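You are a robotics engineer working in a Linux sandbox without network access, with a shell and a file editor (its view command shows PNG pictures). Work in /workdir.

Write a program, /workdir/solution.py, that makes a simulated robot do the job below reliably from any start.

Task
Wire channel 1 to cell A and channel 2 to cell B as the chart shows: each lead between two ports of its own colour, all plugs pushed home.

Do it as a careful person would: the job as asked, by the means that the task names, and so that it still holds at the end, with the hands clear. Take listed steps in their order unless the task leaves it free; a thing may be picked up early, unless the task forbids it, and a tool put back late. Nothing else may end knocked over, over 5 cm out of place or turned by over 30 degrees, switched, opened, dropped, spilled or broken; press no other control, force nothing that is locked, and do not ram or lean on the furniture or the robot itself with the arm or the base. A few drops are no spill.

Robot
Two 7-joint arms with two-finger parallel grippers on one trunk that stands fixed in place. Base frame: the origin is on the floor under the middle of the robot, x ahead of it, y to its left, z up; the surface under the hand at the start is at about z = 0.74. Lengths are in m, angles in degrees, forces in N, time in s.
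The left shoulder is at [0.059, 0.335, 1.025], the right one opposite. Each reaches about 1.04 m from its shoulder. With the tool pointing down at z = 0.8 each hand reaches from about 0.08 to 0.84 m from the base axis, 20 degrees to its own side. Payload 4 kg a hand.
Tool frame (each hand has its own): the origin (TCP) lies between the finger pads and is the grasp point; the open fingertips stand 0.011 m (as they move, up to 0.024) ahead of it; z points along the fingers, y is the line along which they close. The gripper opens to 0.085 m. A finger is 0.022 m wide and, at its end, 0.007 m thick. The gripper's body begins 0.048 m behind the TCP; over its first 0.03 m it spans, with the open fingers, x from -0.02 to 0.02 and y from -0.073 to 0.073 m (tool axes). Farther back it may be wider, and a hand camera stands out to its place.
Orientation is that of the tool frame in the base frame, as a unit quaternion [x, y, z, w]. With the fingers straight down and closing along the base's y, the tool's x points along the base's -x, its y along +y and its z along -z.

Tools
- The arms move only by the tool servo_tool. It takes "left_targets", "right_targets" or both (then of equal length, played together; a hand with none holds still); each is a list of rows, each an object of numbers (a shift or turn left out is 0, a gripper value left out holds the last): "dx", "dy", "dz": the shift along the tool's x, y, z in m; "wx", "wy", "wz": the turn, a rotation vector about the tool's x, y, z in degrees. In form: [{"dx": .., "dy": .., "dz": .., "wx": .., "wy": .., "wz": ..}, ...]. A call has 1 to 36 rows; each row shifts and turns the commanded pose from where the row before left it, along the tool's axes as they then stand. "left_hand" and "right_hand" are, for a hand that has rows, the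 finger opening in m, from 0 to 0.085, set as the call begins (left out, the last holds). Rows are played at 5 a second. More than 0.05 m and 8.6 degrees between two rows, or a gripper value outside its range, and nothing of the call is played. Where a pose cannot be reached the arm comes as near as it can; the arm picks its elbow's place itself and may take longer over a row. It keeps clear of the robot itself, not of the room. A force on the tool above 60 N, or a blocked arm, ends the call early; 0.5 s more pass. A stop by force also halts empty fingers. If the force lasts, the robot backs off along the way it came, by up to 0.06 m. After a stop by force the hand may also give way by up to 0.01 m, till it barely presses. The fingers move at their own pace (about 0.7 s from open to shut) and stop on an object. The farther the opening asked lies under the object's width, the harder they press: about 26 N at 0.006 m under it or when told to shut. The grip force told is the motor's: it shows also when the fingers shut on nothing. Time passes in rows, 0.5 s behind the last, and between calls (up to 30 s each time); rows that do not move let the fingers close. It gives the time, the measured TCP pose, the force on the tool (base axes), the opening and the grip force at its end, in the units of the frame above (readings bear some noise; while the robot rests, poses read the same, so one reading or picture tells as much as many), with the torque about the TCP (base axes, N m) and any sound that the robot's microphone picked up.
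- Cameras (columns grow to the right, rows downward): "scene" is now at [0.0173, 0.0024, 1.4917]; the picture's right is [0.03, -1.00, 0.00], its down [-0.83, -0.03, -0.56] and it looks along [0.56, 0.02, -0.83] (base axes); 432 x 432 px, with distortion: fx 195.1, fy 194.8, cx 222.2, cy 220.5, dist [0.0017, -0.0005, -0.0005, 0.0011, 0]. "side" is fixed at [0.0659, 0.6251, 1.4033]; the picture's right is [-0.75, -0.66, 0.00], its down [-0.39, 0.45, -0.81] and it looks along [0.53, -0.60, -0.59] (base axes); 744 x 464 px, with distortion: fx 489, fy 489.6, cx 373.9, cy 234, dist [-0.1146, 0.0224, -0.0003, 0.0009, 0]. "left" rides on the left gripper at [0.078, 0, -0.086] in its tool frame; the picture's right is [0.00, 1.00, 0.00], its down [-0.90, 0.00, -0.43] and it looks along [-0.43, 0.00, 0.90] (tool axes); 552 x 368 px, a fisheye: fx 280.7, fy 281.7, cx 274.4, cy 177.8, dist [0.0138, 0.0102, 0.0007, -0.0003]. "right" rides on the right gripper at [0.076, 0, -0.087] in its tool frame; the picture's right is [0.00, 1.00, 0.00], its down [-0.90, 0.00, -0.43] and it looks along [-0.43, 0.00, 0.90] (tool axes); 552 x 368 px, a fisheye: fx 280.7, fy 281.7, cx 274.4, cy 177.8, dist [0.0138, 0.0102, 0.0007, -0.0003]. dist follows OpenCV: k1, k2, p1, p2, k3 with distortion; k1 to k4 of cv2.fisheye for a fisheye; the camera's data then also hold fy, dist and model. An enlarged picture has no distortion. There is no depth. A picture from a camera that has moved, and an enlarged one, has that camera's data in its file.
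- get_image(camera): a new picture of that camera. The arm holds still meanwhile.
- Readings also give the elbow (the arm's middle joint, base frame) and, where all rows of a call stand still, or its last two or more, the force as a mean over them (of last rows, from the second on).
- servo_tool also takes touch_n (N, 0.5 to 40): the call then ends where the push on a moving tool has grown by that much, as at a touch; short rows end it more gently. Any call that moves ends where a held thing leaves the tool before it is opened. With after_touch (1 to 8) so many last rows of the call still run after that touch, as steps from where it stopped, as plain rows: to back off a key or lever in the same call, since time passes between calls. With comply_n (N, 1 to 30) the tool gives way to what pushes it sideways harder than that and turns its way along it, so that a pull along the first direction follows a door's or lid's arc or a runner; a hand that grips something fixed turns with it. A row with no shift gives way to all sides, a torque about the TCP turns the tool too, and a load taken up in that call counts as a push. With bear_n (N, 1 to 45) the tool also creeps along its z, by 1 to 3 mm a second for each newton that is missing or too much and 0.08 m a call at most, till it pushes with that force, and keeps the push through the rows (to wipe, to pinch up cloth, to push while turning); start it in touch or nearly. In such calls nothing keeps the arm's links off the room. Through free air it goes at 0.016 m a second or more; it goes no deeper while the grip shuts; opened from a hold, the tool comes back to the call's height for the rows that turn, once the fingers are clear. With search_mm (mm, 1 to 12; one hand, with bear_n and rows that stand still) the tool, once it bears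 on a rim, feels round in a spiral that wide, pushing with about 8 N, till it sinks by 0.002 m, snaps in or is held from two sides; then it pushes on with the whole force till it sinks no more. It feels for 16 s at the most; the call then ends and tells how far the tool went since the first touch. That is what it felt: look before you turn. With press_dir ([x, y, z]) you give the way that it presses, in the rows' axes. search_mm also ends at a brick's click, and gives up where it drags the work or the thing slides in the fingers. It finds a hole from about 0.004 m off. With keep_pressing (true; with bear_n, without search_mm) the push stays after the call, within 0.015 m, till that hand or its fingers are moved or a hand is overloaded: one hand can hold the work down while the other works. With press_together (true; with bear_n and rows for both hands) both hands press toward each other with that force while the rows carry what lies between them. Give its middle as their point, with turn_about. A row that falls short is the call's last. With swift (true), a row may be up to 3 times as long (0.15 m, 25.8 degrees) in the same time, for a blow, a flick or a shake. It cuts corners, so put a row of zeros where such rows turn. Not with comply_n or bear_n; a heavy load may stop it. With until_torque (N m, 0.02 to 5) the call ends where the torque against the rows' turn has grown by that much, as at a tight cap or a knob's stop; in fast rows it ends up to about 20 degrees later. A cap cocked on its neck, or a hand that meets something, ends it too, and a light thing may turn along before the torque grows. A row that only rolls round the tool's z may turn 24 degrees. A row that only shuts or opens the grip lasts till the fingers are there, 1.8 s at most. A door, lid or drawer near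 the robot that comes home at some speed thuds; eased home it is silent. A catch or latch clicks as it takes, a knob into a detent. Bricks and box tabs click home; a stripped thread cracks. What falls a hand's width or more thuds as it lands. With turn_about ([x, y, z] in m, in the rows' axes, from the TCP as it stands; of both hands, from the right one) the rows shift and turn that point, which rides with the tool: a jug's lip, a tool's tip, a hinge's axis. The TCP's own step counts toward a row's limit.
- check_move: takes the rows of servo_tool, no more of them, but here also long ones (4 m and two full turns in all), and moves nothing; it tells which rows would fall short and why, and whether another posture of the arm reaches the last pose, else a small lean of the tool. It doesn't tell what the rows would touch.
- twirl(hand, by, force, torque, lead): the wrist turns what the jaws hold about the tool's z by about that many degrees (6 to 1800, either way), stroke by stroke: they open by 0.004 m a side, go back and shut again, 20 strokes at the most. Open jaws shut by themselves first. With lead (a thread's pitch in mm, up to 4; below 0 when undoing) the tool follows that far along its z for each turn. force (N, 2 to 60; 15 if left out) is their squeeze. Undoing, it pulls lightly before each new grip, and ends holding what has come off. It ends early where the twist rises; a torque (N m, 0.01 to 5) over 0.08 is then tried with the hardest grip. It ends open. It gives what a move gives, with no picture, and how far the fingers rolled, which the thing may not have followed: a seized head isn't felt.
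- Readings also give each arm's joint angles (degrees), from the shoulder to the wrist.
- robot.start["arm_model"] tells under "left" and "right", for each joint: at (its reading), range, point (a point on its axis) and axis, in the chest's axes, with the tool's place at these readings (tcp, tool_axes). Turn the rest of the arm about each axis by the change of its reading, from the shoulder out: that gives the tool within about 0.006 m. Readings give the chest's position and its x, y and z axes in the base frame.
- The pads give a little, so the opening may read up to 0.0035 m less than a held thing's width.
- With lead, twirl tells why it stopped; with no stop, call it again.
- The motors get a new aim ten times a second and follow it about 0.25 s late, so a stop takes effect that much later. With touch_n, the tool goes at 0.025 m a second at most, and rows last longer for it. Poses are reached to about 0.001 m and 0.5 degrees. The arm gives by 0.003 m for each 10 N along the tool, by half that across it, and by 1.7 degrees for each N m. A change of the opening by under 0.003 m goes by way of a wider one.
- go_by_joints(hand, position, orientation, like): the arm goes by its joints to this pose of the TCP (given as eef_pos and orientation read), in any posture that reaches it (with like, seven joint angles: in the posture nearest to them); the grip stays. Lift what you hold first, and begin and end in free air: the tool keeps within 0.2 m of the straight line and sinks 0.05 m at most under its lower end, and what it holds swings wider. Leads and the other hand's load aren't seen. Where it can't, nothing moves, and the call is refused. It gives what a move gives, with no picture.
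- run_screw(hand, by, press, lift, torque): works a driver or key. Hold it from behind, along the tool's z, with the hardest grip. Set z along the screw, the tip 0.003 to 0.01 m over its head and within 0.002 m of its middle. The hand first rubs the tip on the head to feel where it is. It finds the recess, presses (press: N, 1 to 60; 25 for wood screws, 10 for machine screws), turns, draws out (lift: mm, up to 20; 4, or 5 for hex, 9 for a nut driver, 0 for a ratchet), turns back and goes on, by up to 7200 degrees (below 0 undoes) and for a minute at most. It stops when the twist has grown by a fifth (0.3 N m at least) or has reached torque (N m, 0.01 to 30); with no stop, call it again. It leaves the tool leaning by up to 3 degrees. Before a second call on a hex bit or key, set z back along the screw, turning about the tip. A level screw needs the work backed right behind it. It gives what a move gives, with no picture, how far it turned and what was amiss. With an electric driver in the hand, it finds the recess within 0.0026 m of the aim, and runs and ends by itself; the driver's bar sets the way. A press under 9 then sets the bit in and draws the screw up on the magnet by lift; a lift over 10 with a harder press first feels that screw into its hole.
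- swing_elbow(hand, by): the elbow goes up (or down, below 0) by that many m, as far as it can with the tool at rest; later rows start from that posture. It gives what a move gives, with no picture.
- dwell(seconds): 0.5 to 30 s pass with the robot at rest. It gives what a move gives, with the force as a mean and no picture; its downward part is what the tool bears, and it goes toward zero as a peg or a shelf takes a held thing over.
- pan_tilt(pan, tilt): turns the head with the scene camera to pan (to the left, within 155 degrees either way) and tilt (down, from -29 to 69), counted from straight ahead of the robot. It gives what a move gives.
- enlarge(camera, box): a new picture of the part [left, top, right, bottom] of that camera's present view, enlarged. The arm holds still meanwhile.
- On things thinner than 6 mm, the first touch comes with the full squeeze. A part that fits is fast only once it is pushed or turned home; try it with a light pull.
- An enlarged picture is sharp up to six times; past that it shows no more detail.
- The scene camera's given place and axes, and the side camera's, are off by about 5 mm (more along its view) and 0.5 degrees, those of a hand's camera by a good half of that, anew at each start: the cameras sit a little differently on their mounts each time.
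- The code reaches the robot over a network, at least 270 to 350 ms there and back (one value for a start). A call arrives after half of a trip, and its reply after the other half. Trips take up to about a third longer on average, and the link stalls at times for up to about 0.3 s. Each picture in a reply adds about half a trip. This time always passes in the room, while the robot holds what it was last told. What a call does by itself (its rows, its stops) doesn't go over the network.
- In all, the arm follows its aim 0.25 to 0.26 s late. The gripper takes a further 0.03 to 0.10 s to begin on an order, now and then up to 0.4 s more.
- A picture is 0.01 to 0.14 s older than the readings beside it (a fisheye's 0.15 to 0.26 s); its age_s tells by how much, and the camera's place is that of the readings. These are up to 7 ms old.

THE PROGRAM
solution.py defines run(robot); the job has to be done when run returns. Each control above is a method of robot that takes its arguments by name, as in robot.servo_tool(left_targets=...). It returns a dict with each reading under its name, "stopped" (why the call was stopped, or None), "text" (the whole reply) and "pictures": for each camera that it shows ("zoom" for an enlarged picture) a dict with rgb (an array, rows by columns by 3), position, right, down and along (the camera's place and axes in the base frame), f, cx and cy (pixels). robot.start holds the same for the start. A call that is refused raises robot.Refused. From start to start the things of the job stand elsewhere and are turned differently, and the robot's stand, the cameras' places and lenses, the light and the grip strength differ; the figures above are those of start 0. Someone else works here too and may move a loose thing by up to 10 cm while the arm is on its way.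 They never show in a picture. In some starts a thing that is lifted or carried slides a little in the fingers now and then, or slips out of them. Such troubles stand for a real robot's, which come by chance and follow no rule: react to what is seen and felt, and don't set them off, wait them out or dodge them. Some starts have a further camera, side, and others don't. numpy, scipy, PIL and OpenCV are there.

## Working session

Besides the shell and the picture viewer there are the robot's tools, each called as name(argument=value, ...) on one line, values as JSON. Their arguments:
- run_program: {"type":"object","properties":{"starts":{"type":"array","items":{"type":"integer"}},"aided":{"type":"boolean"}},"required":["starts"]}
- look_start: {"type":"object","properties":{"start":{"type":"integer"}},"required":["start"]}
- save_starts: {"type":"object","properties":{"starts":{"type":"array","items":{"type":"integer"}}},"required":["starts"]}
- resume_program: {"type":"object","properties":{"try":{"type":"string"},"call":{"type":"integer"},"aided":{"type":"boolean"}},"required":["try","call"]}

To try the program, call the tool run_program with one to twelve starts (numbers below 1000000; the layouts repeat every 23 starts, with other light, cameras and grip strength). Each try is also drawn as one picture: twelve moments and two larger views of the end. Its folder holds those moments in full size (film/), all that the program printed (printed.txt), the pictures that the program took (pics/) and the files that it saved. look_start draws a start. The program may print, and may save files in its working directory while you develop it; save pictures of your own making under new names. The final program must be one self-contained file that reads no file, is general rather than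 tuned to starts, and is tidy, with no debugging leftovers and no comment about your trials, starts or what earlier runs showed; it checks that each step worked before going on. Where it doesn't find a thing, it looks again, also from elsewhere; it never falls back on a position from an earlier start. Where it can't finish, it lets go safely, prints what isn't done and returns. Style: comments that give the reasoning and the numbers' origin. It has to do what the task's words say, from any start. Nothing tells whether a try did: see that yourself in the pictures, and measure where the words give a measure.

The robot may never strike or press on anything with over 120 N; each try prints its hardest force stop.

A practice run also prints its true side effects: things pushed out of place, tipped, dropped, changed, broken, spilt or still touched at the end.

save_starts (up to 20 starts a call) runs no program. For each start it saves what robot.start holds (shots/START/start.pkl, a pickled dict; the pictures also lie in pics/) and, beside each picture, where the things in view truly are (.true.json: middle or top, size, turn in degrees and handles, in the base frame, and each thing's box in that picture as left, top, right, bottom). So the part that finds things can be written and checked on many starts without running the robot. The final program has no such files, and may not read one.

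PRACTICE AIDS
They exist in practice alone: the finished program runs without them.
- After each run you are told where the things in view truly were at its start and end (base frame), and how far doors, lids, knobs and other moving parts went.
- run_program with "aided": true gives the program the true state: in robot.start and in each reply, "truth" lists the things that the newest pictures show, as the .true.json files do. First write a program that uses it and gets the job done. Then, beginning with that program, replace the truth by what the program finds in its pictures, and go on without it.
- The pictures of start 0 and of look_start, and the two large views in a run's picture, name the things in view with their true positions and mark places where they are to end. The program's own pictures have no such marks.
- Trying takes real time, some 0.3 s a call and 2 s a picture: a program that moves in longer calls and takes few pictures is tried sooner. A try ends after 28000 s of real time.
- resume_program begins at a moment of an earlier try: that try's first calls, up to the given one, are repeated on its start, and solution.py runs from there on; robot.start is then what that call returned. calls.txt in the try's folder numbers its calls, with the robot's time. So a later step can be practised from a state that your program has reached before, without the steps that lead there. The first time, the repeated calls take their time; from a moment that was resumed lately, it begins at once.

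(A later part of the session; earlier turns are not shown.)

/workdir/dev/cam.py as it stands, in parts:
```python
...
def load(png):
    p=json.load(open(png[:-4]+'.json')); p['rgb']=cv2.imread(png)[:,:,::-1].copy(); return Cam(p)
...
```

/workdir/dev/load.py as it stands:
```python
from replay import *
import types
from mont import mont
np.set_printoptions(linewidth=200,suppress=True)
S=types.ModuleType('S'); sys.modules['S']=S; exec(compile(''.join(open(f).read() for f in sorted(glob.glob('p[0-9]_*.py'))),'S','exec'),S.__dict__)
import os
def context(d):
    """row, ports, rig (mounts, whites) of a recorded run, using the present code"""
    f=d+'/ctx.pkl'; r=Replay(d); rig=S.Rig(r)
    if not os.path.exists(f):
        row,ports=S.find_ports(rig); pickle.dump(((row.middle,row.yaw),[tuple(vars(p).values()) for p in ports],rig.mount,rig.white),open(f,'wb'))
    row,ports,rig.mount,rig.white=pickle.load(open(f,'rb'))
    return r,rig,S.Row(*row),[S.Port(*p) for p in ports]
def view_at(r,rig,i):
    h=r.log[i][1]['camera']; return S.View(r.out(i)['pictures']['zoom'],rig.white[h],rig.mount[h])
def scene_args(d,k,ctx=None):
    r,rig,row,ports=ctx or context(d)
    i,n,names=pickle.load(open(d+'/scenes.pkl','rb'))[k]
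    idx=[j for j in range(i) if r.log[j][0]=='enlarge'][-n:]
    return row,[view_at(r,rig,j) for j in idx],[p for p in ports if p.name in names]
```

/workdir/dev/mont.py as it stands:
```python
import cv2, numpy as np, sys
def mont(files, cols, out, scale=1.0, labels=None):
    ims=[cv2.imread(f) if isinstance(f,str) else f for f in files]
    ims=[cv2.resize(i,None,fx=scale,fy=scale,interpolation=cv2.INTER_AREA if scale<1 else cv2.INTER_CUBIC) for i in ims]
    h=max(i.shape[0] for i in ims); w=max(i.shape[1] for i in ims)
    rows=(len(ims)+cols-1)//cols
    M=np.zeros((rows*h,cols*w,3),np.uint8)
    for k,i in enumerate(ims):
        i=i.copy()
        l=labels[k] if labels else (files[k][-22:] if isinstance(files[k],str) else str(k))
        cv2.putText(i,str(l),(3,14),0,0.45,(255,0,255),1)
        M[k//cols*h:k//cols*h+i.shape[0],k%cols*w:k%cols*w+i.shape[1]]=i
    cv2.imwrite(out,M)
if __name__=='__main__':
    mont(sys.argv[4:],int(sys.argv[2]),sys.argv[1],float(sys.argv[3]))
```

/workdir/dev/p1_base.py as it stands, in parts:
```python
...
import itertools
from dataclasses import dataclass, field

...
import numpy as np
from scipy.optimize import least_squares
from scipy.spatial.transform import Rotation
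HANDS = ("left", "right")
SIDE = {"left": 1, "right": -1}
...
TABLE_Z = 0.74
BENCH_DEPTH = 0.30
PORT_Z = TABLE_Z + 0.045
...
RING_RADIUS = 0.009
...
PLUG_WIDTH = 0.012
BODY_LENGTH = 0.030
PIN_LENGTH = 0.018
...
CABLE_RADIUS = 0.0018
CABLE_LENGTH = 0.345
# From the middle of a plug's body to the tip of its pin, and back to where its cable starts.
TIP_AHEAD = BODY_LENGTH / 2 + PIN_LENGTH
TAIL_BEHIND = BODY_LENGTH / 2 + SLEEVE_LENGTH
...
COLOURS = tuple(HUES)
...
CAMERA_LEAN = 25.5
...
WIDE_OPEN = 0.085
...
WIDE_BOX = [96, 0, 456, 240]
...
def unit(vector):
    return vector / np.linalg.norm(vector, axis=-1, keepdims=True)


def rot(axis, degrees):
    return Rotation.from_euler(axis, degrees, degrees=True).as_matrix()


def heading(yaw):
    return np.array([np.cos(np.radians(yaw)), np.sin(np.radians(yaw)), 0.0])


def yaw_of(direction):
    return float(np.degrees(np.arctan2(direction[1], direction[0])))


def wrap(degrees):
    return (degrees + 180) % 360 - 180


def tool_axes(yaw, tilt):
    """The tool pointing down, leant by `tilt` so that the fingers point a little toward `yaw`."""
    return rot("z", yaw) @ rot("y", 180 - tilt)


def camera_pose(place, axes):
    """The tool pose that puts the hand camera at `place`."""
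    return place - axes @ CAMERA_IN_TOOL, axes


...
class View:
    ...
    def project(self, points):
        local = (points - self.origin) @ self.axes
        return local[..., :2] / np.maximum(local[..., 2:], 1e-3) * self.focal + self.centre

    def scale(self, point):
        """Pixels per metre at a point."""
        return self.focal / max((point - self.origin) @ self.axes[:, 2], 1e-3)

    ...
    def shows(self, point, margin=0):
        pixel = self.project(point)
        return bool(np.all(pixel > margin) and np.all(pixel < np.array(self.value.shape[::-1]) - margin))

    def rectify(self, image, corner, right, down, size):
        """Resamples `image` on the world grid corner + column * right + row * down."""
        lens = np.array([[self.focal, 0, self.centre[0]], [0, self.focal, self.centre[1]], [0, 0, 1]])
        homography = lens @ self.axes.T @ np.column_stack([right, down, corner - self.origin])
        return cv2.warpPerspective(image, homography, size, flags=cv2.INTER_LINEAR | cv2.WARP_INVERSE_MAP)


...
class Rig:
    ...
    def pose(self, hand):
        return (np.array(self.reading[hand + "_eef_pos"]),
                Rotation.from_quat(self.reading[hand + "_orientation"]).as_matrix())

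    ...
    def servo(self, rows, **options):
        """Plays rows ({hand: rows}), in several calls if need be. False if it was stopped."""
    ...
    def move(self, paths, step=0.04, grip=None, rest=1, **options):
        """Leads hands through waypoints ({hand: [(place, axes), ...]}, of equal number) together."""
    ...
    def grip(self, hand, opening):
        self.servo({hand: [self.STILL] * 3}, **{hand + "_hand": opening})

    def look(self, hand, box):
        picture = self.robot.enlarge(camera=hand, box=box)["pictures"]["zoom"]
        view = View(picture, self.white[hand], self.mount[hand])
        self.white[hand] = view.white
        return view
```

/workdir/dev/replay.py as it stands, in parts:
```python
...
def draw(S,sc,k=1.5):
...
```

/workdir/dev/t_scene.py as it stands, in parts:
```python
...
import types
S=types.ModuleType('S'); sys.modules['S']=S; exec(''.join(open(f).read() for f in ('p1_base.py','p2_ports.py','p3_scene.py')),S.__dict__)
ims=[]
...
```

```bash
cd /workdir/dev
cat > p3_scene.py <<'E'


# --------------------------------------------------------------------------------------- plugs

@dataclass(eq=False)
class Plug:
    """`place` is the middle of the body; the axes' x runs along the pin."""
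    colour: str
    place: np.ndarray
    axes: np.ndarray
    misfit: float = 0.0
    port: Port = None
    cable: np.ndarray = None
    partner: "Plug" = None

    @property
    def yaw(self):
        return yaw_of(self.axes[:, 0])

    @property
    def pitch(self):
        """Above 0 with the pin pointing down."""
        return float(-np.degrees(np.arcsin(self.axes[2, 0])))

    def along(self, distance):
        return self.place + np.multiply.outer(distance, self.axes[:, 0])

    def gap(self, port):
        """How far the body's front is from a port's face."""
        return (port.place - self.along(BODY_LENGTH / 2)) @ port.inward


def plug_axes(yaw, pitch=0.0):
    return rot("z", yaw) @ rot("y", pitch)


def plug_at(port, gap=0.0):
    return Plug(port.colour, port.place - (BODY_LENGTH / 2 + gap) * port.inward, plug_axes(yaw_of(port.inward)))


# The parts of a plug, each the convex hull of some balls: (centres, radii).
EDGE_RADIUS = 0.0018
BODY = (np.array(list(itertools.product((-1, 1), repeat=3)))
        * (np.array([BODY_LENGTH, PLUG_WIDTH, PLUG_WIDTH]) / 2 - EDGE_RADIUS), np.full(8, EDGE_RADIUS))
SLEEVE = (np.array([[-BODY_LENGTH / 2, 0, 0], [0.001 - TAIL_BEHIND, 0, 0]]), np.array([0.0036, 0.0024]))
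STUB = (np.array([[-TAIL_BEHIND, 0, 0], [-TAIL_BEHIND - 0.012, 0, 0]]), np.full(2, CABLE_RADIUS))
PIN = (np.array([[BODY_LENGTH / 2, 0, 0], [TIP_AHEAD - 0.002, 0, 0]]), np.full(2, 0.002))
PLASTIC = (BODY, SLEEVE, STUB)
COMPASS = np.array([heading(angle)[:2] for angle in range(0, 360, 30)])
# A port's ring, as a part of the plug that is home in it.
RING = (np.column_stack([np.full(len(COMPASS), BODY_LENGTH / 2), RING_RADIUS * COMPASS]), np.zeros(len(COMPASS)))


def outside(view, pixels, plug, parts):
    """How far pixels (columns of x, y, 1) lie outside the outline of some parts; below 0 inside it."""
    gaps = []
    for centres, radii in parts:
        centres = plug.place + centres @ plug.axes.T
        spots = view.project(centres)
        corners = spots[cv2.convexHull(np.float32(spots), returnPoints=False).ravel()]
        edges = unit(corners[np.arange(len(corners)) - 1] - corners + 1e-9)[:, ::-1] * [1, -1]
        normals = np.concatenate([edges, -edges, COMPASS])
        reach = (normals @ spots.T + radii * view.scale(centres)).max(axis=1)
        gaps.append((np.float32(np.column_stack([normals, -reach])) @ pixels).max(axis=0))
    return np.min(gaps, axis=0)


class Outline:
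    """The pixels round a plug in one view, for comparing with the outline that a pose gives."""

    MARGIN = 0.005

    def __init__(self, view, plug, known=()):
        """`known` lists other things of the plug's colour, as (plug, parts)."""
        self.view = view
        scale = view.scale(plug.place)
        spots = view.project(plug.along(np.array([-TAIL_BEHIND, TIP_AHEAD])))
        # About 0.8 mm between samples is as fine as the fit needs, whatever the picture's scale.
        self.stride = max(1, int(round(0.0008 * scale)))
        reach = (self.MARGIN + PLUG_WIDTH) * scale
        low = np.maximum(spots.min(axis=0) - reach, 0).astype(int)
        high = np.minimum(spots.max(axis=0) + reach, view.value.shape[::-1]).astype(int)
        pixels = np.mgrid[low[0]:high[0]:self.stride, low[1]:high[1]:self.stride, 1:2].reshape(3, -1)
        pixels = pixels[:, outside(view, pixels, plug, (BODY, SLEEVE, PIN)) < self.MARGIN * scale]
        self.pixels, at = np.ascontiguousarray(pixels, np.float32), (pixels[1], pixels[0])
        self.own = view.cover[plug.colour][at]
        self.others = sum(view.cover[colour][at] for colour in COLOURS if colour != plug.colour)
        self.bench = np.clip((view.value[at] - 0.6) / 0.2, 0, 1) * (1 - self.own - self.others)
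        self.known = np.minimum(sum(self.inside(*thing) for thing in known), self.own)
        self.body_area = BODY_LENGTH * PLUG_WIDTH * (scale / self.stride) ** 2
        # Next to a yellow plug its brass pin may or may not pass for plastic.
        self.pin_doubt = float(plug.colour == "yellow")

    def inside(self, plug, parts):
        return np.clip(0.5 - outside(self.view, self.pixels, plug, parts) / (2.0 * self.stride), 0, 1)

    def misses(self, plug):
        plastic = self.inside(plug, PLASTIC)
        pin = np.minimum(self.inside(plug, [PIN]), 1 - plastic)
        expected = np.maximum(plastic + pin * self.own * self.pin_doubt, self.known)
        # Another colour may be a cable lying across the plug, so it says nothing either way.
        return np.concatenate([(expected - self.own) * (1 - self.others), pin * self.bench])


def fit_plug(views, guess, shifts, turns=(0, 0, 0), known=()):
    """Moves `guess` until its outline matches the views.

    `shifts` are the vectors along which it may plausibly move, `turns` the degrees by which it may
    turn about its own x, y, z. The result's misfit is the mismatched area as a share of the body's.
    """
    outlines = [Outline(view, guess, known) for view in views]
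    ways = np.array([[*shift, 0, 0, 0] for shift in shifts] + [[0, 0, 0, *turn] for turn in np.diag(turns) if turn.any()])

    def posed(x):
        change = x @ ways
        turn = Rotation.from_rotvec(change[3:], degrees=True).as_matrix()
        return Plug(guess.colour, guess.place + change[:3], guess.axes @ turn)

    def misses(x):
        plug = posed(x)
        return np.concatenate([outline.misses(plug) for outline in outlines] + [x])

    def slopes(x):
        here = misses(x)
        return np.column_stack([(misses(x + step) - here) / 0.02 for step in 0.02 * np.eye(len(x))])

    fit = least_squares(misses, np.zeros(len(ways)), slopes, max_nfev=10, ftol=0.02)
    plug = posed(fit.x)
    plug.misfit = float(np.sum(fit.fun[:-len(ways)] ** 2) / sum(outline.body_area for outline in outlines))
    return plug


def plug_pattern(yaw, grain):
    """A plug seen from above on a map whose rows run back and whose columns run to the right.

    Its product with a colour's map is 1 on a clean plug and under 0.4 on cables.
    """
    reach = int(0.045 / grain)
    back, right = np.mgrid[-reach:reach + 1, -reach:reach + 1] * grain
    cos, sin = heading(yaw)[:2]
    along, across = -back * cos - right * sin, np.abs(back * sin - right * cos)
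    lengthwise = np.abs(along) < BODY_LENGTH / 2
    zones = ((0.9, lengthwise & (across < PLUG_WIDTH / 2)),
             (0.1, (along < -BODY_LENGTH / 2) & (along > -0.042) & (across < CABLE_RADIUS)),
             (-0.3, lengthwise & (np.abs(across - 0.009) < 0.002)),
             (-0.2, (np.abs(np.abs(along) - 0.021) < 0.004) & (np.abs(across - 0.006) < 0.002)))
    return np.float32(sum(weight * zone / zone.sum() for weight, zone in zones))


# --------------------------------------------------------------------------------------- scene

class Scene:
    """What lies in front of the boxes: coloured voxels, the plugs, and the cables that join them."""

    GRAIN = 0.00125
    DEPTH, HALF_WIDTH = 0.38, 0.45
    # The layers start under the bench, so that the middle of a lying cable's smear is its height.
    LAYERS = np.arange(TABLE_Z - 0.009, TABLE_Z + 0.075, 0.003)
    # Misfits: a plug in plain view stays under the first, a thing that is no plug is over the second.
    CLEAN, DOUBTFUL = 0.16, 0.5

    def __init__(self, row, views, ports):
        self.row, self.views = row, views
        self.carve()
        self.plugs = [plug for port in ports if (plug := self.plug_in(port))]
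        for colour in COLOURS:
            self.find_loose(colour)
            self.pair(colour)
        self.strays = np.concatenate([self.unexplained(colour) for colour in COLOURS])

    def cell(self, points):
        """(row, column) on the maps."""
        return np.stack([self.row.before(points), self.HALF_WIDTH - self.row.left(points)], -1) / self.GRAIN

    def point(self, line, column, z):
        return self.row.at(line * self.GRAIN, self.HALF_WIDTH - column * self.GRAIN, z)

    def read(self, image, points):
        cells = np.clip(np.rint(self.cell(points)).astype(int), 0, np.array(image.shape) - 1)
        return image[cells[..., 0], cells[..., 1]]

    def blank(self, image, points, radius):
        """Clears a line through some points from a map."""
        corners = np.int32(np.rint(self.cell(points))[:, ::-1])
        cv2.polylines(image, [corners], False, 0, int(2 * radius / self.GRAIN))

    def blank_plug(self, image, plug, radius):
        self.blank(image, plug.along(np.array([-0.018, 0.018])), radius)

    def coloured(self, colour):
        return [plug for plug in self.plugs if plug.colour == colour]

    def carve(self):
        """Keeps the voxels that two views see in one colour and no view sees as bare."""
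        size = (int(2 * self.HALF_WIDTH / self.GRAIN), int(self.DEPTH / self.GRAIN))
        right, back = self.GRAIN * heading(self.row.yaw - 90), -self.GRAIN * heading(self.row.yaw)
        evidence = []
        for view in self.views:
            covers = [view.cover[colour] for colour in COLOURS]
            bare = np.clip(1 - sum(covers), 0, 1)
            # From 4.5 degrees under the camera's axis on, dark things may be its own fingers.
            fingers = np.s_[int(view.centre[1] + 0.08 * view.focal):]
            bare[fingers] *= view.value[fingers] > 0.6
            evidence.append(np.uint8(np.dstack(covers + [bare]) * 32))
        voxels = []
        for z in self.LAYERS:
            votes = np.array(cv2.split(sum(view.rectify(image, self.point(0, 0, z), right, back, size)
                                           for view, image in zip(self.views, evidence))))
            most = votes[:3].max(axis=0)
            voxels.append((votes[:3] == most) & (most > 48) & (votes[3] < 8 + most // 4))
        voxels = np.array(voxels)
        # The rings on the faces are not things on the bench.
        voxels[:, :, :int(0.004 / self.GRAIN)] = False
        counts = voxels.sum(axis=0, dtype=np.uint8)
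        heights = sum(z * layer for z, layer in zip(np.float32(self.LAYERS), voxels)) / np.maximum(counts, 1)
        self.maps = dict(zip(COLOURS, np.float32(counts > 0)))
        self.heights = dict(zip(COLOURS, np.maximum(heights, TABLE_Z + CABLE_RADIUS)))

    def views_of(self, place):
        """The three views that look most nearly straight down on a place."""
        views = [view for view in self.views if view.shows(place, 20)]
        return sorted(views, key=lambda view: np.linalg.norm((view.origin - place)[:2]))[:3]

    def plug_in(self, port):
        """The plug whose pin is in a port, or None."""
        home = plug_at(port)
        body = home.along(np.linspace(-0.024, 0.004, 15))
        if np.mean(self.read(self.heights[port.colour], body) > PORT_Z - 0.018) < 0.4:
            return None
        plug = min((fit_plug(self.views_of(home.place), plug_at(port, gap), 0.004 * np.eye(3), known=[(home, [RING])])
                    for gap in (0.0, 0.01)), key=lambda plug: plug.misfit)
        off = plug.axes.T @ (plug.place - home.place)
        if plug.misfit > self.DOUBTFUL or np.abs(off[1:]).max() > 0.005 or plug.gap(port) > PIN_LENGTH - 0.003:
            return None
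        plug.port = port
        return plug

    def find_loose(self, colour):
        own = self.maps[colour].copy()
        seated = self.coloured(colour)
        for plug in seated:
            self.blank_plug(own, plug, 0.008)
        # A cable of another colour may cover part of a plug: count it as half.
        image = np.maximum(own, 0.5 * np.max([self.maps[other] for other in COLOURS if other != colour], axis=0))
        yaws = np.arange(0, 360, 10)
        patterns = np.array([plug_pattern(yaw, self.GRAIN) for yaw in yaws])
        cells = np.argwhere(cv2.blur(own, (7, 7)) > 0.62)
        windows = np.lib.stride_tricks.sliding_window_view(np.pad(image, patterns.shape[1] // 2), patterns.shape[1:])
        scores = np.concatenate([np.tensordot(windows[part[:, 0], part[:, 1]], patterns, axes=([1, 2], [1, 2]))
                                 for part in np.array_split(cells, 1 + len(cells) // 1000)])
        wanted = max(4 - len(seated), 0)
        found = []
        for _ in range(wanted + 5):
            if not scores.size or scores.max() < 0.45 or sum(plug.misfit < self.CLEAN for plug in found) == wanted:
                break
            index, turn = np.unravel_index(scores.argmax(), scores.shape)
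            line, column = cells[index]
            z = np.median(self.heights[colour][max(line - 2, 0):line + 3, max(column - 2, 0):column + 3])
            guess = Plug(colour, self.point(line, column, max(z, LYING_Z)), plug_axes(self.row.yaw + yaws[turn]))
            plug = self.fit_any_way(guess, seated + found)
            if plug.misfit < 2 * self.DOUBTFUL and all(np.linalg.norm(plug.place - other.place) > 0.009 for other in seated + found):
                found.append(plug)
            untried = np.ones(own.shape, np.float32)
            self.blank_plug(untried, plug, 0.007)
            self.blank_plug(untried, guess, 0.004)
            scores[untried[cells[:, 0], cells[:, 1]] == 0] = 0
        # Plugs that lie side by side spoil each other's fit until both are known.
        for index, plug in enumerate(found):
            if plug.misfit > self.CLEAN and any(np.linalg.norm(plug.place - other.place) < 0.03 for other in found[index + 1:]):
                found[index] = self.fit_any_way(plug, seated + found[:index] + found[index + 1:])
        found = sorted((plug for plug in found if plug.misfit < self.DOUBTFUL), key=lambda plug: plug.misfit)
        self.plugs += found[:wanted]

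    def fit_any_way(self, guess, others):
        """The map hardly tells a plug's front from its back, or its pitch; the views do."""
        views = self.views_of(guess.place)
        if len(views) < 2:
            return Plug(guess.colour, guess.place, guess.axes, misfit=np.inf)
        known = [(other, PLASTIC) for other in others if np.linalg.norm(other.place - guess.place) < 0.06]
        # Most plugs point toward the boxes, and only one that is off the bench can be steep.
        yaws = sorted((guess.yaw, guess.yaw + 180), key=lambda yaw: abs(wrap(yaw - self.row.yaw)))
        pitches = (0, 35, -35) if guess.place[2] > LYING_Z + 0.005 else (0,)
        fits = []
        for pitch, yaw in itertools.product(pitches, yaws):
            fits.append(fit_plug(views, Plug(guess.colour, guess.place, plug_axes(yaw, pitch)),
                                 np.diag([0.005, 0.005, 0.008]), (15, 10, 10), known))
            if fits[-1].misfit < self.CLEAN:
                break
        plug = min(fits, key=lambda fit: fit.misfit)
        # The bench tells the height of a plug that lies flat better than the pictures do.
        if plug.place[2] < LYING_Z + 0.001 and abs(plug.pitch) < 4:
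            plug.place[2], plug.axes = LYING_Z, plug_axes(plug.yaw)
        return plug

    def pair(self, colour):
        """Joins the plugs of one colour two and two, by the cables that run between them."""
        plugs = self.coloured(colour)
        own = self.maps[colour].copy()
        for plug in plugs:
            self.blank_plug(own, plug, 0.006)
        gap = cv2.distanceTransform(np.uint8(own == 0), cv2.DIST_L2, 3) * self.GRAIN
        covered = np.max(list(self.maps.values()), axis=0) > 0
        # Cost of a step: none on the cable's middle, a little where something else may hide it.
        cost = np.minimum(0.2 * (1 - cv2.blur(own, (3, 3))) + np.minimum(gap / 0.003, 1.5), np.where(covered, 0.5, 9))
        # Near the robot a loop may leave the pictures or hang over the bench's edge.
        unseen = np.s_[int(BENCH_DEPTH / self.GRAIN):]
        cost[unseen] = np.minimum(cost[unseen], 0.4)
        routes = {}
        for plug in plugs:
            for other, route in self.follow(plug, [other for other in plugs if other is not plug], cost).items():
                routes[plug, other] = route
        best = (0.0, ())
        for order in itertools.permutations(plugs):
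            pairs = [pair for pair in zip(order[::2], order[1::2]) if pair in routes and routes[pair][0] < 30]
            gain = sum(30 - routes[pair][0] for pair in pairs)
            if gain > best[0]:
                best = (gain, pairs)
        for first, second in best[1]:
            cable = routes[first, second][1]
            seen = self.read(self.maps[colour], cable) > 0
            steps = np.arange(len(cable))
            if seen.any():
                # Where cables cross, ghost voxels give single wrong heights.
                heights = median_filter(self.read(self.heights[colour], cable[seen]), 7, mode="nearest")
                cable[:, 2] = np.interp(steps, steps[seen], heights)
            first.partner, first.cable, second.partner, second.cable = second, cable, first, cable[::-1]
        rest = [plug for plug in plugs if not plug.partner]
        if len(plugs) == 4 and len(rest) == 2:
            rest[0].partner, rest[1].partner = rest[::-1]

    def follow(self, plug, others, cost):
        """Beam search along the cable. For each plug that it reaches: (cost, points on the way)."""
        step = 0.005
        turns = np.radians([0, -5, 5, -11, 11, -20, 20, -32, 32, -50, 50])
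        paths = plug.along(np.array([[-TAIL_BEHIND]]))
        angles, costs = np.radians([plug.yaw + 180]), np.zeros(1)
        routes = {}
        for count in range(1, int(1.12 * CABLE_LENGTH / step)):
            parents = np.repeat(np.arange(len(paths)), len(turns))
            angles = np.add.outer(angles, turns).ravel()
            ways = np.column_stack([np.cos(angles), np.sin(angles), 0 * angles])
            ends = paths[parents, -1] + step * ways
            # Cables bend gently, so at a crossing the straight way on is the cheap one.
            costs = np.add.outer(costs, 2.5 * turns ** 2).ravel() + self.read(cost, ends)
            order = np.argsort(costs)
            states = np.column_stack([ends[order, :2] / 0.002, angles[order] / 0.12]).round() @ [1e8, 1e4, 1]
            keep = order[np.sort(np.unique(states, return_index=True)[1])[:300]]
            paths = np.concatenate([paths[parents[keep]], ends[keep, None]], axis=1)
            angles, costs, ways = angles[keep], costs[keep], ways[keep]
            for other in others * (count * step > 0.7 * CABLE_LENGTH):
                miss = np.linalg.norm((paths[:, -1] - other.along(-TAIL_BEHIND))[:, :2], axis=1)
                # Seen from above a cable that rises to a port is up to a tenth shorter.
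                total = costs + (max(abs(count * step / CABLE_LENGTH - 0.98) - 0.05, 0) / 0.03) ** 2
                total = np.where((miss < step) & (ways @ heading(other.yaw) > 0.6), total, np.inf)
                if total.min() < routes.get(other, (np.inf,))[0]:
                    routes[other] = (total.min(), paths[total.argmin()].copy())
        return routes

    def unexplained(self, colour):
        """Points of coloured patches that belong to no known plug or cable."""
        own = self.maps[colour].copy()
        own[:int(0.012 / self.GRAIN)] = 0
        for plug in self.coloured(colour):
            self.blank_plug(own, plug, 0.015)
            if plug.cable is not None:
                self.blank(own, plug.cable, 0.007)
        _, labels, stats, _ = cv2.connectedComponentsWithStats(np.uint8(own))
        # Ghost voxels make specks of up to 30 cells.
        cells = np.argwhere((own > 0) & (stats[labels, cv2.CC_STAT_AREA] > 30))
        cells = cells[(cells % 2 == 0).all(axis=1)]
        return np.array([self.point(*cell, self.heights[colour][tuple(cell)]) for cell in cells]).reshape(-1, 3)


def survey_views(rig, row, shift):
    """Three views with each hand, set in a triangle so that cables of any direction get a height.

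    `shift` moves the cameras back and to the left, for a second look from elsewhere.
    """
    stands = [(0.22, 0.11), (0.12, 0.0), (0.22, -0.11)]
    if sum(row.left(rig.pose(hand)[0]) for hand in HANDS) < 0:
        stands.reverse()
    views = []
    for before, left in np.add(stands, shift):
        z = TABLE_Z + 0.36
        # The ports come just above the fingertips, which leaves the rest of the picture to the bench.
        tilt = max(np.degrees(np.arctan2(before, z - PORT_Z)) - CAMERA_LEAN - 3, -3)
        axes = rot("z", row.yaw) @ rot("x", -100 * left) @ tool_axes(0, tilt)
        rig.move({hand: [camera_pose(row.at(before, 0.18 * SIDE[hand] + left, z), axes)] for hand in HANDS},
                 grip=WIDE_OPEN, rest=2)
        views += [rig.look(hand, WIDE_BOX) for hand in HANDS]
    return views
E
python3 - <<'E'
s=open('p1_base.py').read()
s=s.replace("from dataclasses import dataclass, field","from dataclasses import dataclass")
s=s.replace("from scipy.optimize","from scipy.ndimage import median_filter\nfrom scipy.optimize")
s=s.replace("CABLE_LENGTH = 0.345\n","CABLE_LENGTH = 0.345\nLYING_Z = TABLE_Z + PLUG_WIDTH / 2\n")
s=s.replace('''    def scale(self, point):
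        """Pixels per metre at a point."""
        return self.focal / max((point - self.origin) @ self.axes[:, 2], 1e-3)''','''    def scale(self, points):
        """Pixels per metre at points."""
        return self.focal / np.maximum((points - self.origin) @ self.axes[:, 2], 1e-3)''')
s=s.replace("self.servo({hand: [self.STILL] * 3}, **{hand + \"_hand\": opening})","self.servo({hand: [self.STILL]}, **{hand + \"_hand\": opening})")
open('p1_base.py','w').write(s)
s=open('load.py').read()
s=s.replace("[p for p in ports if p.name in names]","ports")
open('load.py','w').write(s)
E
rm -f p4_grasp.py.bak; mv p4_grasp.py old_p4.py; mv p5_work.py old_p5.py
cat > t9.py <<'E'
from load import *
ims=[]
for a in sys.argv[1:]:
    d,ks=a.split(':'); d='../runs/'+d; ctx=context(d)
    for k in map(int,ks.split(',')):
        args=scene_args(d,k,ctx); t=time.time(); sc=S.Scene(*args); dt=time.time()-t
        print(a,k,'%.1fs'%dt,len(sc.plugs),sum(p.cable is not None for p in sc.plugs),'strays',len(sc.strays),'loose',[round(p.misfit,2) for p in sc.plugs if not p.port],'seated',[(round(p.misfit,2),round(float(p.gap(p.port))*1000,1)) for p in sc.plugs if p.port])
        im=draw(S,sc,1.25)
        for u in ((sc.cell(sc.strays)[:,::-1]+.5)*1.25).astype(int): im[u[1],u[0]]=(255,255,0)
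        ims.append(im[:330,80:-80])
mont(ims,3,'m.png',0.85)
E
export OMP_NUM_THREADS=1 OPENBLAS_NUM_THREADS=1; python3 t9.py 008_start0:0,6,11,13,14 008_start7:4,6,7,14
```

```text
008_start0:0,6,11,13,14 0 3.4s 12 12 strays 237 loose [0.07, 0.07, 0.07, 0.07, 0.08, 0.08, 0.09, 0.1, 0.05, 0.06, 0.06, 0.07] seated []
008_start0:0,6,11,13,14 6 6.9s 12 12 strays 272 loose [0.07, 0.08, 0.06, 0.06, 0.09, 0.07, 0.17] seated [(0.31, 1.9), (0.04, -0.1), (0.08, -0.1), (0.05, 0.5), (0.22, 2.2)]
008_start0:0,6,11,13,14 11 8.2s 12 12 strays 231 loose [0.07, 0.08, 0.06, 0.07, 0.06, 0.17] seated [(0.31, 2.1), (0.25, 2.2), (0.05, -0.0), (0.08, -0.4), (0.07, 0.4), (0.24, 2.0)]
008_start0:0,6,11,13,14 13 12.7s 12 12 strays 233 loose [0.08, 0.09, 0.18, 0.07, 0.18] seated [(0.31, 2.2), (0.25, 2.1), (0.05, 0.0), (0.08, -0.1), (0.07, 1.1), (0.06, 0.4), (0.26, 2.4)]
008_start0:0,6,11,13,14 14 7.7s 12 12 strays 245 loose [0.07, 0.09, 0.09, 0.07, 0.17] seated [(0.3, 1.9), (0.25, 2.3), (0.05, -0.0), (0.07, -0.3), (0.07, 0.8), (0.06, 0.4), (0.3, 0.7)]
008_start7:4,6,7,14 4 3.2s 12 12 strays 232 loose [0.05, 0.06, 0.06, 0.16, 0.08, 0.06, 0.06, 0.07, 0.14] seated [(0.07, 0.2), (0.1, -0.6), (0.2, 1.9)]
008_start7:4,6,7,14 6 7.8s 12 12 strays 223 loose [0.04, 0.06, 0.07, 0.16, 0.06, 0.15, 0.19] seated [(0.25, 2.3), (0.07, 0.3), (0.09, -0.6), (0.22, 1.5), (0.26, 2.3)]
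008_start7:4,6,7,14 7 9.0s 12 12 strays 217 loose [0.05, 0.07, 0.07, 0.1, 0.07, 0.18, 0.2] seated [(0.26, 2.2), (0.07, 0.1), (0.09, -0.2), (0.22, 1.9), (0.25, 2.5)]
008_start7:4,6,7,14 14 9.4s 12 12 strays 231 loose [0.05, 0.06, 0.07, 0.1, 0.07, 0.19, 0.2] seated [(0.25, 2.1), (0.06, 0.1), (0.11, -0.8), (0.22, 1.7), (0.27, 2.8)]
```

View /workdir/dev/m.png

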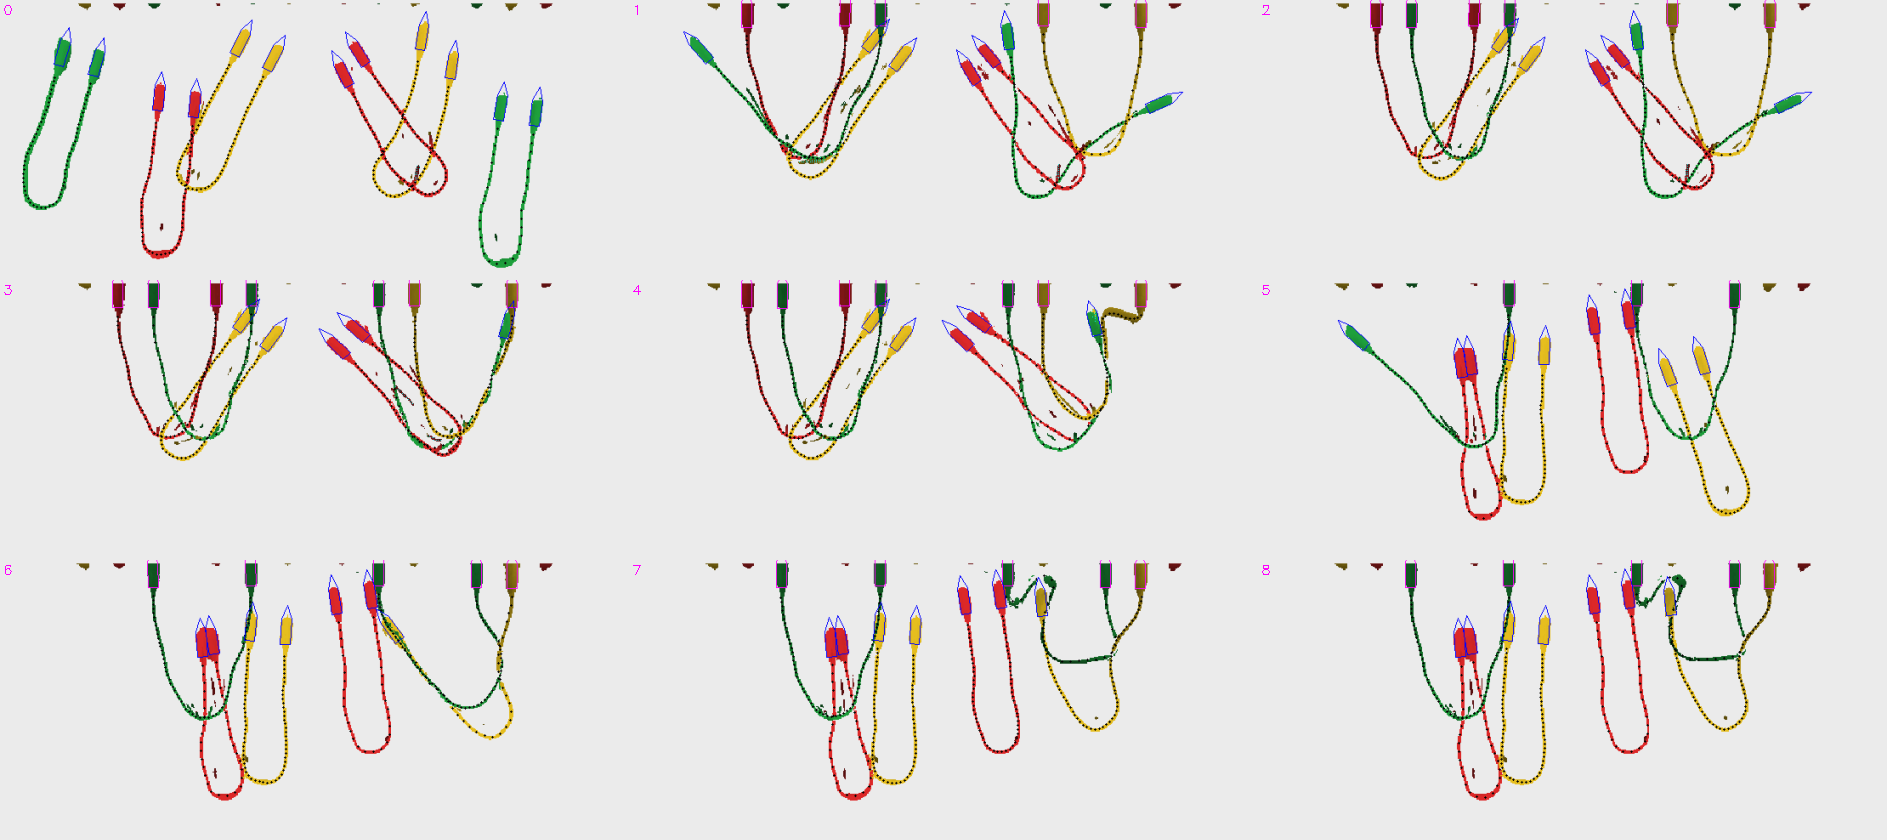

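```bash
cd /workdir/dev; cat > t4.py <<'E'
from load import *
row,V,ports=scene_args('../runs/008_start0',11)
sc=S.Scene(row,V,ports); ims=[]
for p in [p for p in sc.plugs if p.port][:3]:
    print(p.port.name,((p.place-S.plug_at(p.port).place)*1000).round(1))
    for v in sc.views_of(p.place):
        c=v.project(p.place).astype(int); sl=np.s_[c[1]-45:c[1]+45,c[0]-45:c[0]+45]
        im=np.uint8(np.clip(np.dstack([v.value,v.cover[p.colour],v.chroma*2])[sl]*255,0,255)); im=cv2.resize(im,None,fx=4,fy=4,interpolation=cv2.INTER_NEAREST)
        h=S.plug_at(p.port)
        for q in np.concatenate([S.BODY[0],S.RING[0],S.SLEEVE[0]]):
            u=(v.project(h.place+h.axes@q)-c+45.5)*4; cv2.circle(im,tuple(map(int,u)),2,(255,255,255),-1)
        ims.append(im)
mont(ims,5,'m.png')
E
python3 t4.py
```

```text
red port of cell A [-2.1 -0.2  0.4]
green port of cell A [-2.2 -0.   1. ]
red port of channel 1 [ 0.  -0.3  0.1]
```

View /workdir/dev/m.png

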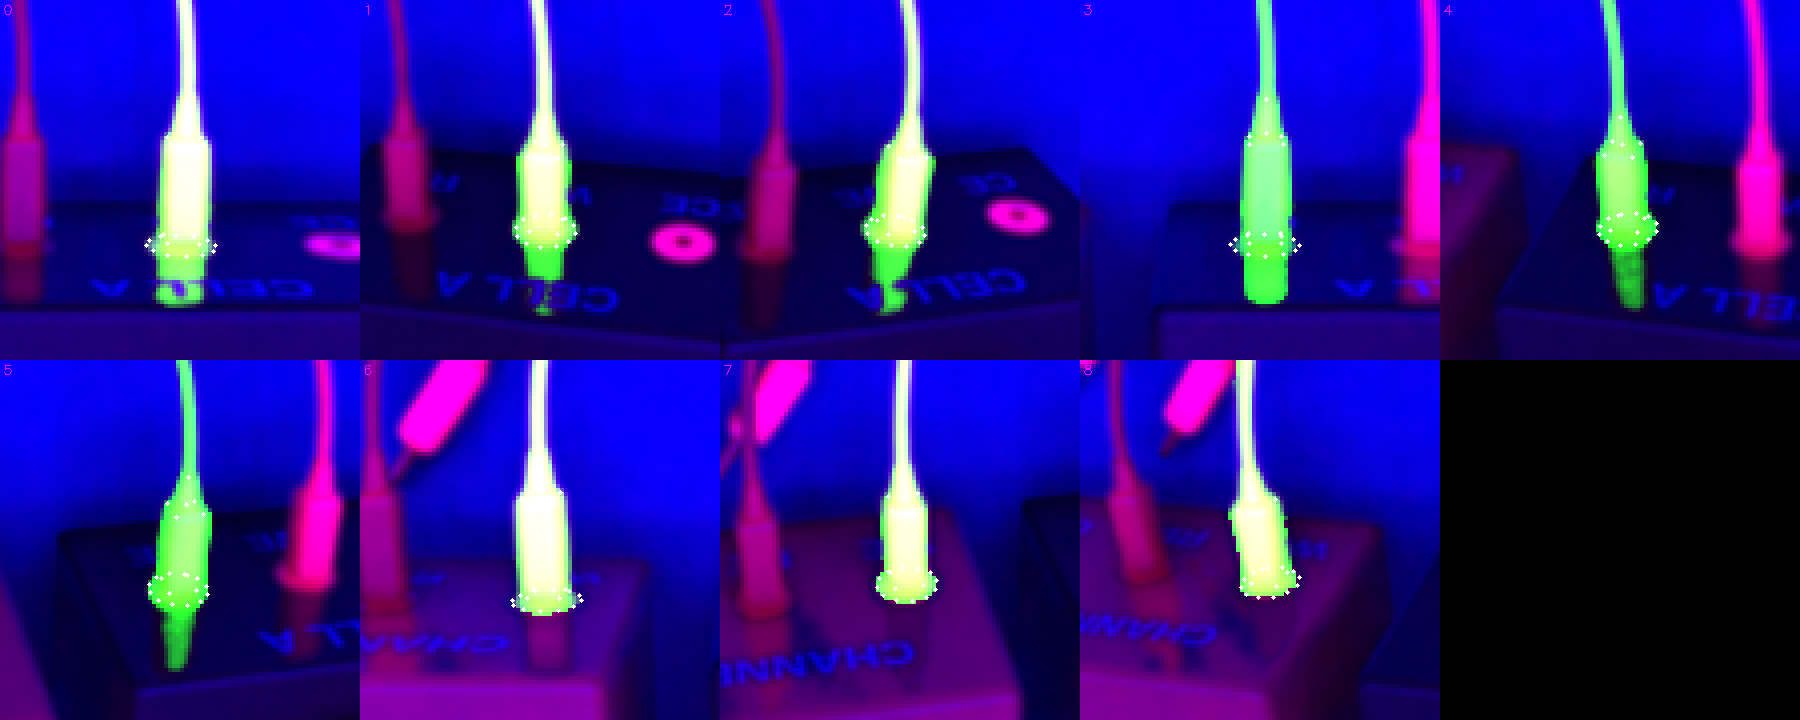

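```bash
cd /workdir/dev; python3 - <<'E'
s=open('p3_scene.py').read()
s=s.replace('''# A port's ring, as a part of the plug that is home in it.
RING = (np.column_stack([np.full(len(COMPASS), BODY_LENGTH / 2), RING_RADIUS * COMPASS]), np.zeros(len(COMPASS)))
''','''# A port's ring and the plug's mirror image in the glossy face, as a part of the plug that is home.
RING = (np.array([[BODY_LENGTH / 2 + depth, *(RING_RADIUS * way)] for depth in (0, 0.04) for way in COMPASS]),
        np.zeros(2 * len(COMPASS)))
''')
s=s.replace('''        self.maps = dict(zip(COLOURS, np.float32(counts > 0)))
''','''        # A patch that holds a 36 mm square is a label or the like, and no lead.
        square = np.ones((int(0.036 / self.GRAIN),) * 2, np.uint8)
        for count in counts:
            count[cv2.dilate(cv2.erode(count, square), square, iterations=2) > 0] = 0
        self.maps = dict(zip(COLOURS, np.float32(counts > 0)))
''')
s=s.replace('''        plug = min((fit_plug(self.views_of(home.place), plug_at(port, gap), 0.004 * np.eye(3), known=[(home, [RING])])
                    for gap in (0.0, 0.01)), key=lambda plug: plug.misfit)
''','''        views = self.views_of(home.place)
        plug = best_fit(fit_plug(views, plug_at(port, gap), 0.004 * np.eye(3), known=[(home, [RING])]) for gap in (0.0, 0.01))
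''')
s=s.replace('''        fits = []
        for pitch, yaw in itertools.product(pitches, yaws):
            fits.append(fit_plug(views, Plug(guess.colour, guess.place, plug_axes(yaw, pitch)),
                                 np.diag([0.005, 0.005, 0.008]), (15, 10, 10), known))
            if fits[-1].misfit < self.CLEAN:
                break
        plug = min(fits, key=lambda fit: fit.misfit)
''','''        plug = best_fit(fit_plug(views, Plug(guess.colour, guess.place, plug_axes(yaw, pitch)),
                                 np.diag([0.005, 0.005, 0.008]), (15, 10, 10), known)
                        for pitch, yaw in itertools.product(pitches, yaws))
''')
s=s.replace('''def plug_pattern(''','''def best_fit(fits):
    """The first clean one of some fits, else the best."""
    tried = []
    for fit in fits:
        if fit.misfit < CLEAN:
            return fit
        tried.append(fit)
    return min(tried, key=lambda fit: fit.misfit)


def plug_pattern(''')
s=s.replace('''    # Misfits: a plug in plain view stays under the first, a thing that is no plug is over the second.
    CLEAN, DOUBTFUL = 0.16, 0.5
''','')
s=s.replace('''

def outside(''','''# Misfits: a plug in plain view stays under the first, a thing that is no plug is over the second.
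CLEAN, DOUBTFUL = 0.2, 0.5


def outside(''',1).replace("self.CLEAN","CLEAN").replace("self.DOUBTFUL","DOUBTFUL")
s=s.replace("for yaw in sorted","for yaw in sorted")
open('p3_scene.py','w').write(s)
E
cat > t10.py <<'E'
# misfit of wrong-way fits; in-hand fit without depth freedom vs truth
from load import *
W=[]
for d,k in (('008_start0',0),('008_start0',13),('008_start7',7)):
    sc=S.Scene(*scene_args('../runs/'+d,k)); print([(round(p.misfit,2),round(float(p.gap(p.port))*1000,1)) for p in sc.plugs if p.port],len(sc.strays))
    for p in sc.plugs:
        if not p.port: W.append((p.misfit,S.fit_plug(sc.views_of(p.place),S.Plug(p.colour,p.place,S.plug_axes(p.yaw+180)),np.diag([0.005,0.005,0.008]),(15,10,10)).misfit))
print(np.round(W,2).T)
for d in ('008_start0','008_start7'):
    r,rig,row,ports=context('../runs/'+d); out=pickle.load(open('../runs/'+d+'/fits.pkl','rb'))[0]
    prev=None
    for i,c,place,axes,m,w in out:
        box=r.log[i][1]['box']; first=prev!=box; prev=box
        if not first: continue
        T=[t for t in r.log[i][2]['truth'] if 'plug' in t['name'] and c in t['name']]
        t=min(T,key=lambda t:np.linalg.norm(t['centre']-place))
        A=S.plug_axes(t['yaw']+90,t['tilt']-90); true=t['centre']-0.0045*A[:,0]
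        v=view_at(r,rig,i); ray=S.unit(true-v.origin)
        if box==S.HOVER_BOX:
            p=S.fit_plug([v],S.Plug(c,true,A),0.004*A.T[:2],(0,0,6))
        else:
            g=S.Plug(c,true,S.plug_axes(t['yaw']+90)); p=S.fit_plug([v],g,[0.003*A[:,1],0.005*np.cross(ray,A[:,1])],(0,8,0))
        if box!=S.HOVER_BOX or i<200: print(i,'hover' if box==S.HOVER_BOX else '  held',c,r.log[i][1]['camera'],(A.T@(p.place-true)*1000).round(1),'pitch',round(p.pitch,1),t['tilt']-90,round(p.misfit,2),'tip z',round(1000*(p.along(.033)-true-.033*A[:,0])[2],1))
E
export OMP_NUM_THREADS=1 OPENBLAS_NUM_THREADS=1; python3 t10.py
```

```text
[] 14
[(0.07, 0.3), (0.05, 0.5), (0.04, 0.0), (0.06, -0.1), (0.07, 1.1), (0.05, 0.4), (0.12, 0.4)] 16
[(0.04, 0.3), (0.06, 0.1), (0.08, -0.2), (0.04, 0.5), (0.11, 1.2)] 0
[[0.07 0.07 0.07 0.07 0.08 0.08 0.09 0.1  0.05 0.06 0.06 0.07 0.08 0.09 0.18 0.07 0.18 0.05 0.07 0.07 0.1  0.07 0.19 0.2 ]
 [0.42 0.44 0.43 0.43 0.46 0.46 0.45 0.47 0.18 0.2  0.2  0.2  0.43 0.39 0.42 0.2  0.3  0.4  0.78 0.82 0.43 0.21 0.32 0.29]]
30 hover green right [0.2 1.9 0. ] pitch -0.0 0 0.06 tip z 0.0
38   held green right [0.6 1.7 0.7] pitch 3.5 1 0.25 tip z -0.7
69 hover yellow right [0.5 1.9 0. ] pitch -0.0 0 0.04 tip z 0.0
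77   held yellow right [1.1 1.8 1.5] pitch 1.5 1 0.13 tip z 1.2
96 hover yellow right [0.7 1.7 0. ] pitch -0.0 0 0.04 tip z 0.0
105   held yellow right [0.8 2.1 1.1] pitch 4.1 1 0.11 tip z -0.7
121 hover red left [0.4 1.3 0. ] pitch -0.0 0 0.05 tip z 0.0
128   held red left [0.3 1.5 0.5] pitch 3.5 2 0.15 tip z -0.4
146 hover red left [ 0.1  1.  -0. ] pitch -1.0 -1 0.05 tip z 0.0
153   held red left [0.9 1.7 0.9] pitch 6.1 -2 0.11 tip z -3.7
170 hover green left [0.3 0.8 0. ] pitch -0.0 0 0.06 tip z 0.0
177   held green left [-0.   2.1 -0. ] pitch 1.0 2 0.18 tip z 0.6
196 hover green left [1.6 1.2 0. ] pitch -0.0 0 0.06 tip z 0.0
202   held green left [0.3 1.9 0.5] pitch 2.1 2 0.18 tip z 0.4
243   held green left [0.4 1.2 0.6] pitch 2.1 2 0.17 tip z 0.5
282   held green left [0.2 2.1 0.3] pitch 2.5 2 0.17 tip z -0.0
323   held green left [0.5 1.3 0.7] pitch 1.6 3 0.19 tip z 1.5
365   held green left [0.2 1.2 0.3] pitch 1.0 2 0.16 tip z 0.9
391   held green right [0.4 2.  0.5] pitch 2.9 1 0.22 tip z -0.6
414   held green right [0.5 1.8 0.6] pitch 2.7 2 0.33 tip z 0.1
448   held green right [-0.3  0.2 -0.1] pitch 8.7 -28 0.29 tip z -20.8
488   held green right [-0.1  1.6 -0.8] pitch -7.8 19 0.4 tip z 14.5
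30 hover green right [ 1.8 -0.3  0. ] pitch -0.0 0 0.06 tip z 0.0
36   held green right [ 0.6 -0.1  0.9] pitch 0.2 1 0.25 tip z 1.3
55 hover green right [ 1.1 -0.   0. ] pitch -0.0 0 0.06 tip z 0.0
61   held green right [ 0.5 -0.1  0.7] pitch 1.2 2 0.31 tip z 1.1
91 hover green right [2.2 1.  0. ] pitch -2.0 -2 0.06 tip z 0.1
97   held green right [ 0.6 -0.2  0.9] pitch -0.1 2 0.3 tip z 2.1
113 hover green left [ 2.4 -1.2  0. ] pitch -0.0 0 0.05 tip z 0.0
119   held green left [ 0.8 -0.8  1.4] pitch 1.3 2 0.12 tip z 1.8
136 hover green left [ 1.6 -0.6  0. ] pitch -0.0 0 0.06 tip z 0.0
142   held green left [ 1.  -1.   1.3] pitch 1.9 2 0.15 tip z 1.3
161 hover yellow right [ 1.2 -0.3  0. ] pitch -0.0 0 0.04 tip z 0.0
167   held yellow right [0.9 0.3 1. ] pitch 0.9 3 0.1 tip z 2.2
183 hover yellow right [ 1.5 -0.8  0. ] pitch -0.0 0 0.09 tip z 0.0
189   held yellow right [1.  0.4 1.4] pitch 2.0 1 0.13 tip z 0.8
224   held yellow right [ 0.3 -0.5  0.5] pitch -1.2 9 0.23 tip z 6.3
260   held yellow right [0.4 0.2 0.6] pitch -2.0 11 0.27 tip z 8.0
298   held yellow right [0.5 0.4 0.8] pitch -0.3 6 0.28 tip z 4.4
331   held yellow right [ 0.3 -0.3  0.5] pitch -0.2 7 0.3 tip z 4.6
370   held yellow right [ 0.2 -0.3  0.4] pitch -2.5 12 0.27 tip z 8.7
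404   held yellow right [0.  0.5 0. ] pitch -3.3 10 0.2 tip z 7.7
438   held yellow right [ 0.1 -0.1  0.2] pitch 1.2 3 0.27 tip z 1.2
473   held yellow right [ 0.4 -0.4  0.8] pitch -2.0 9 0.28 tip z 7.1
```

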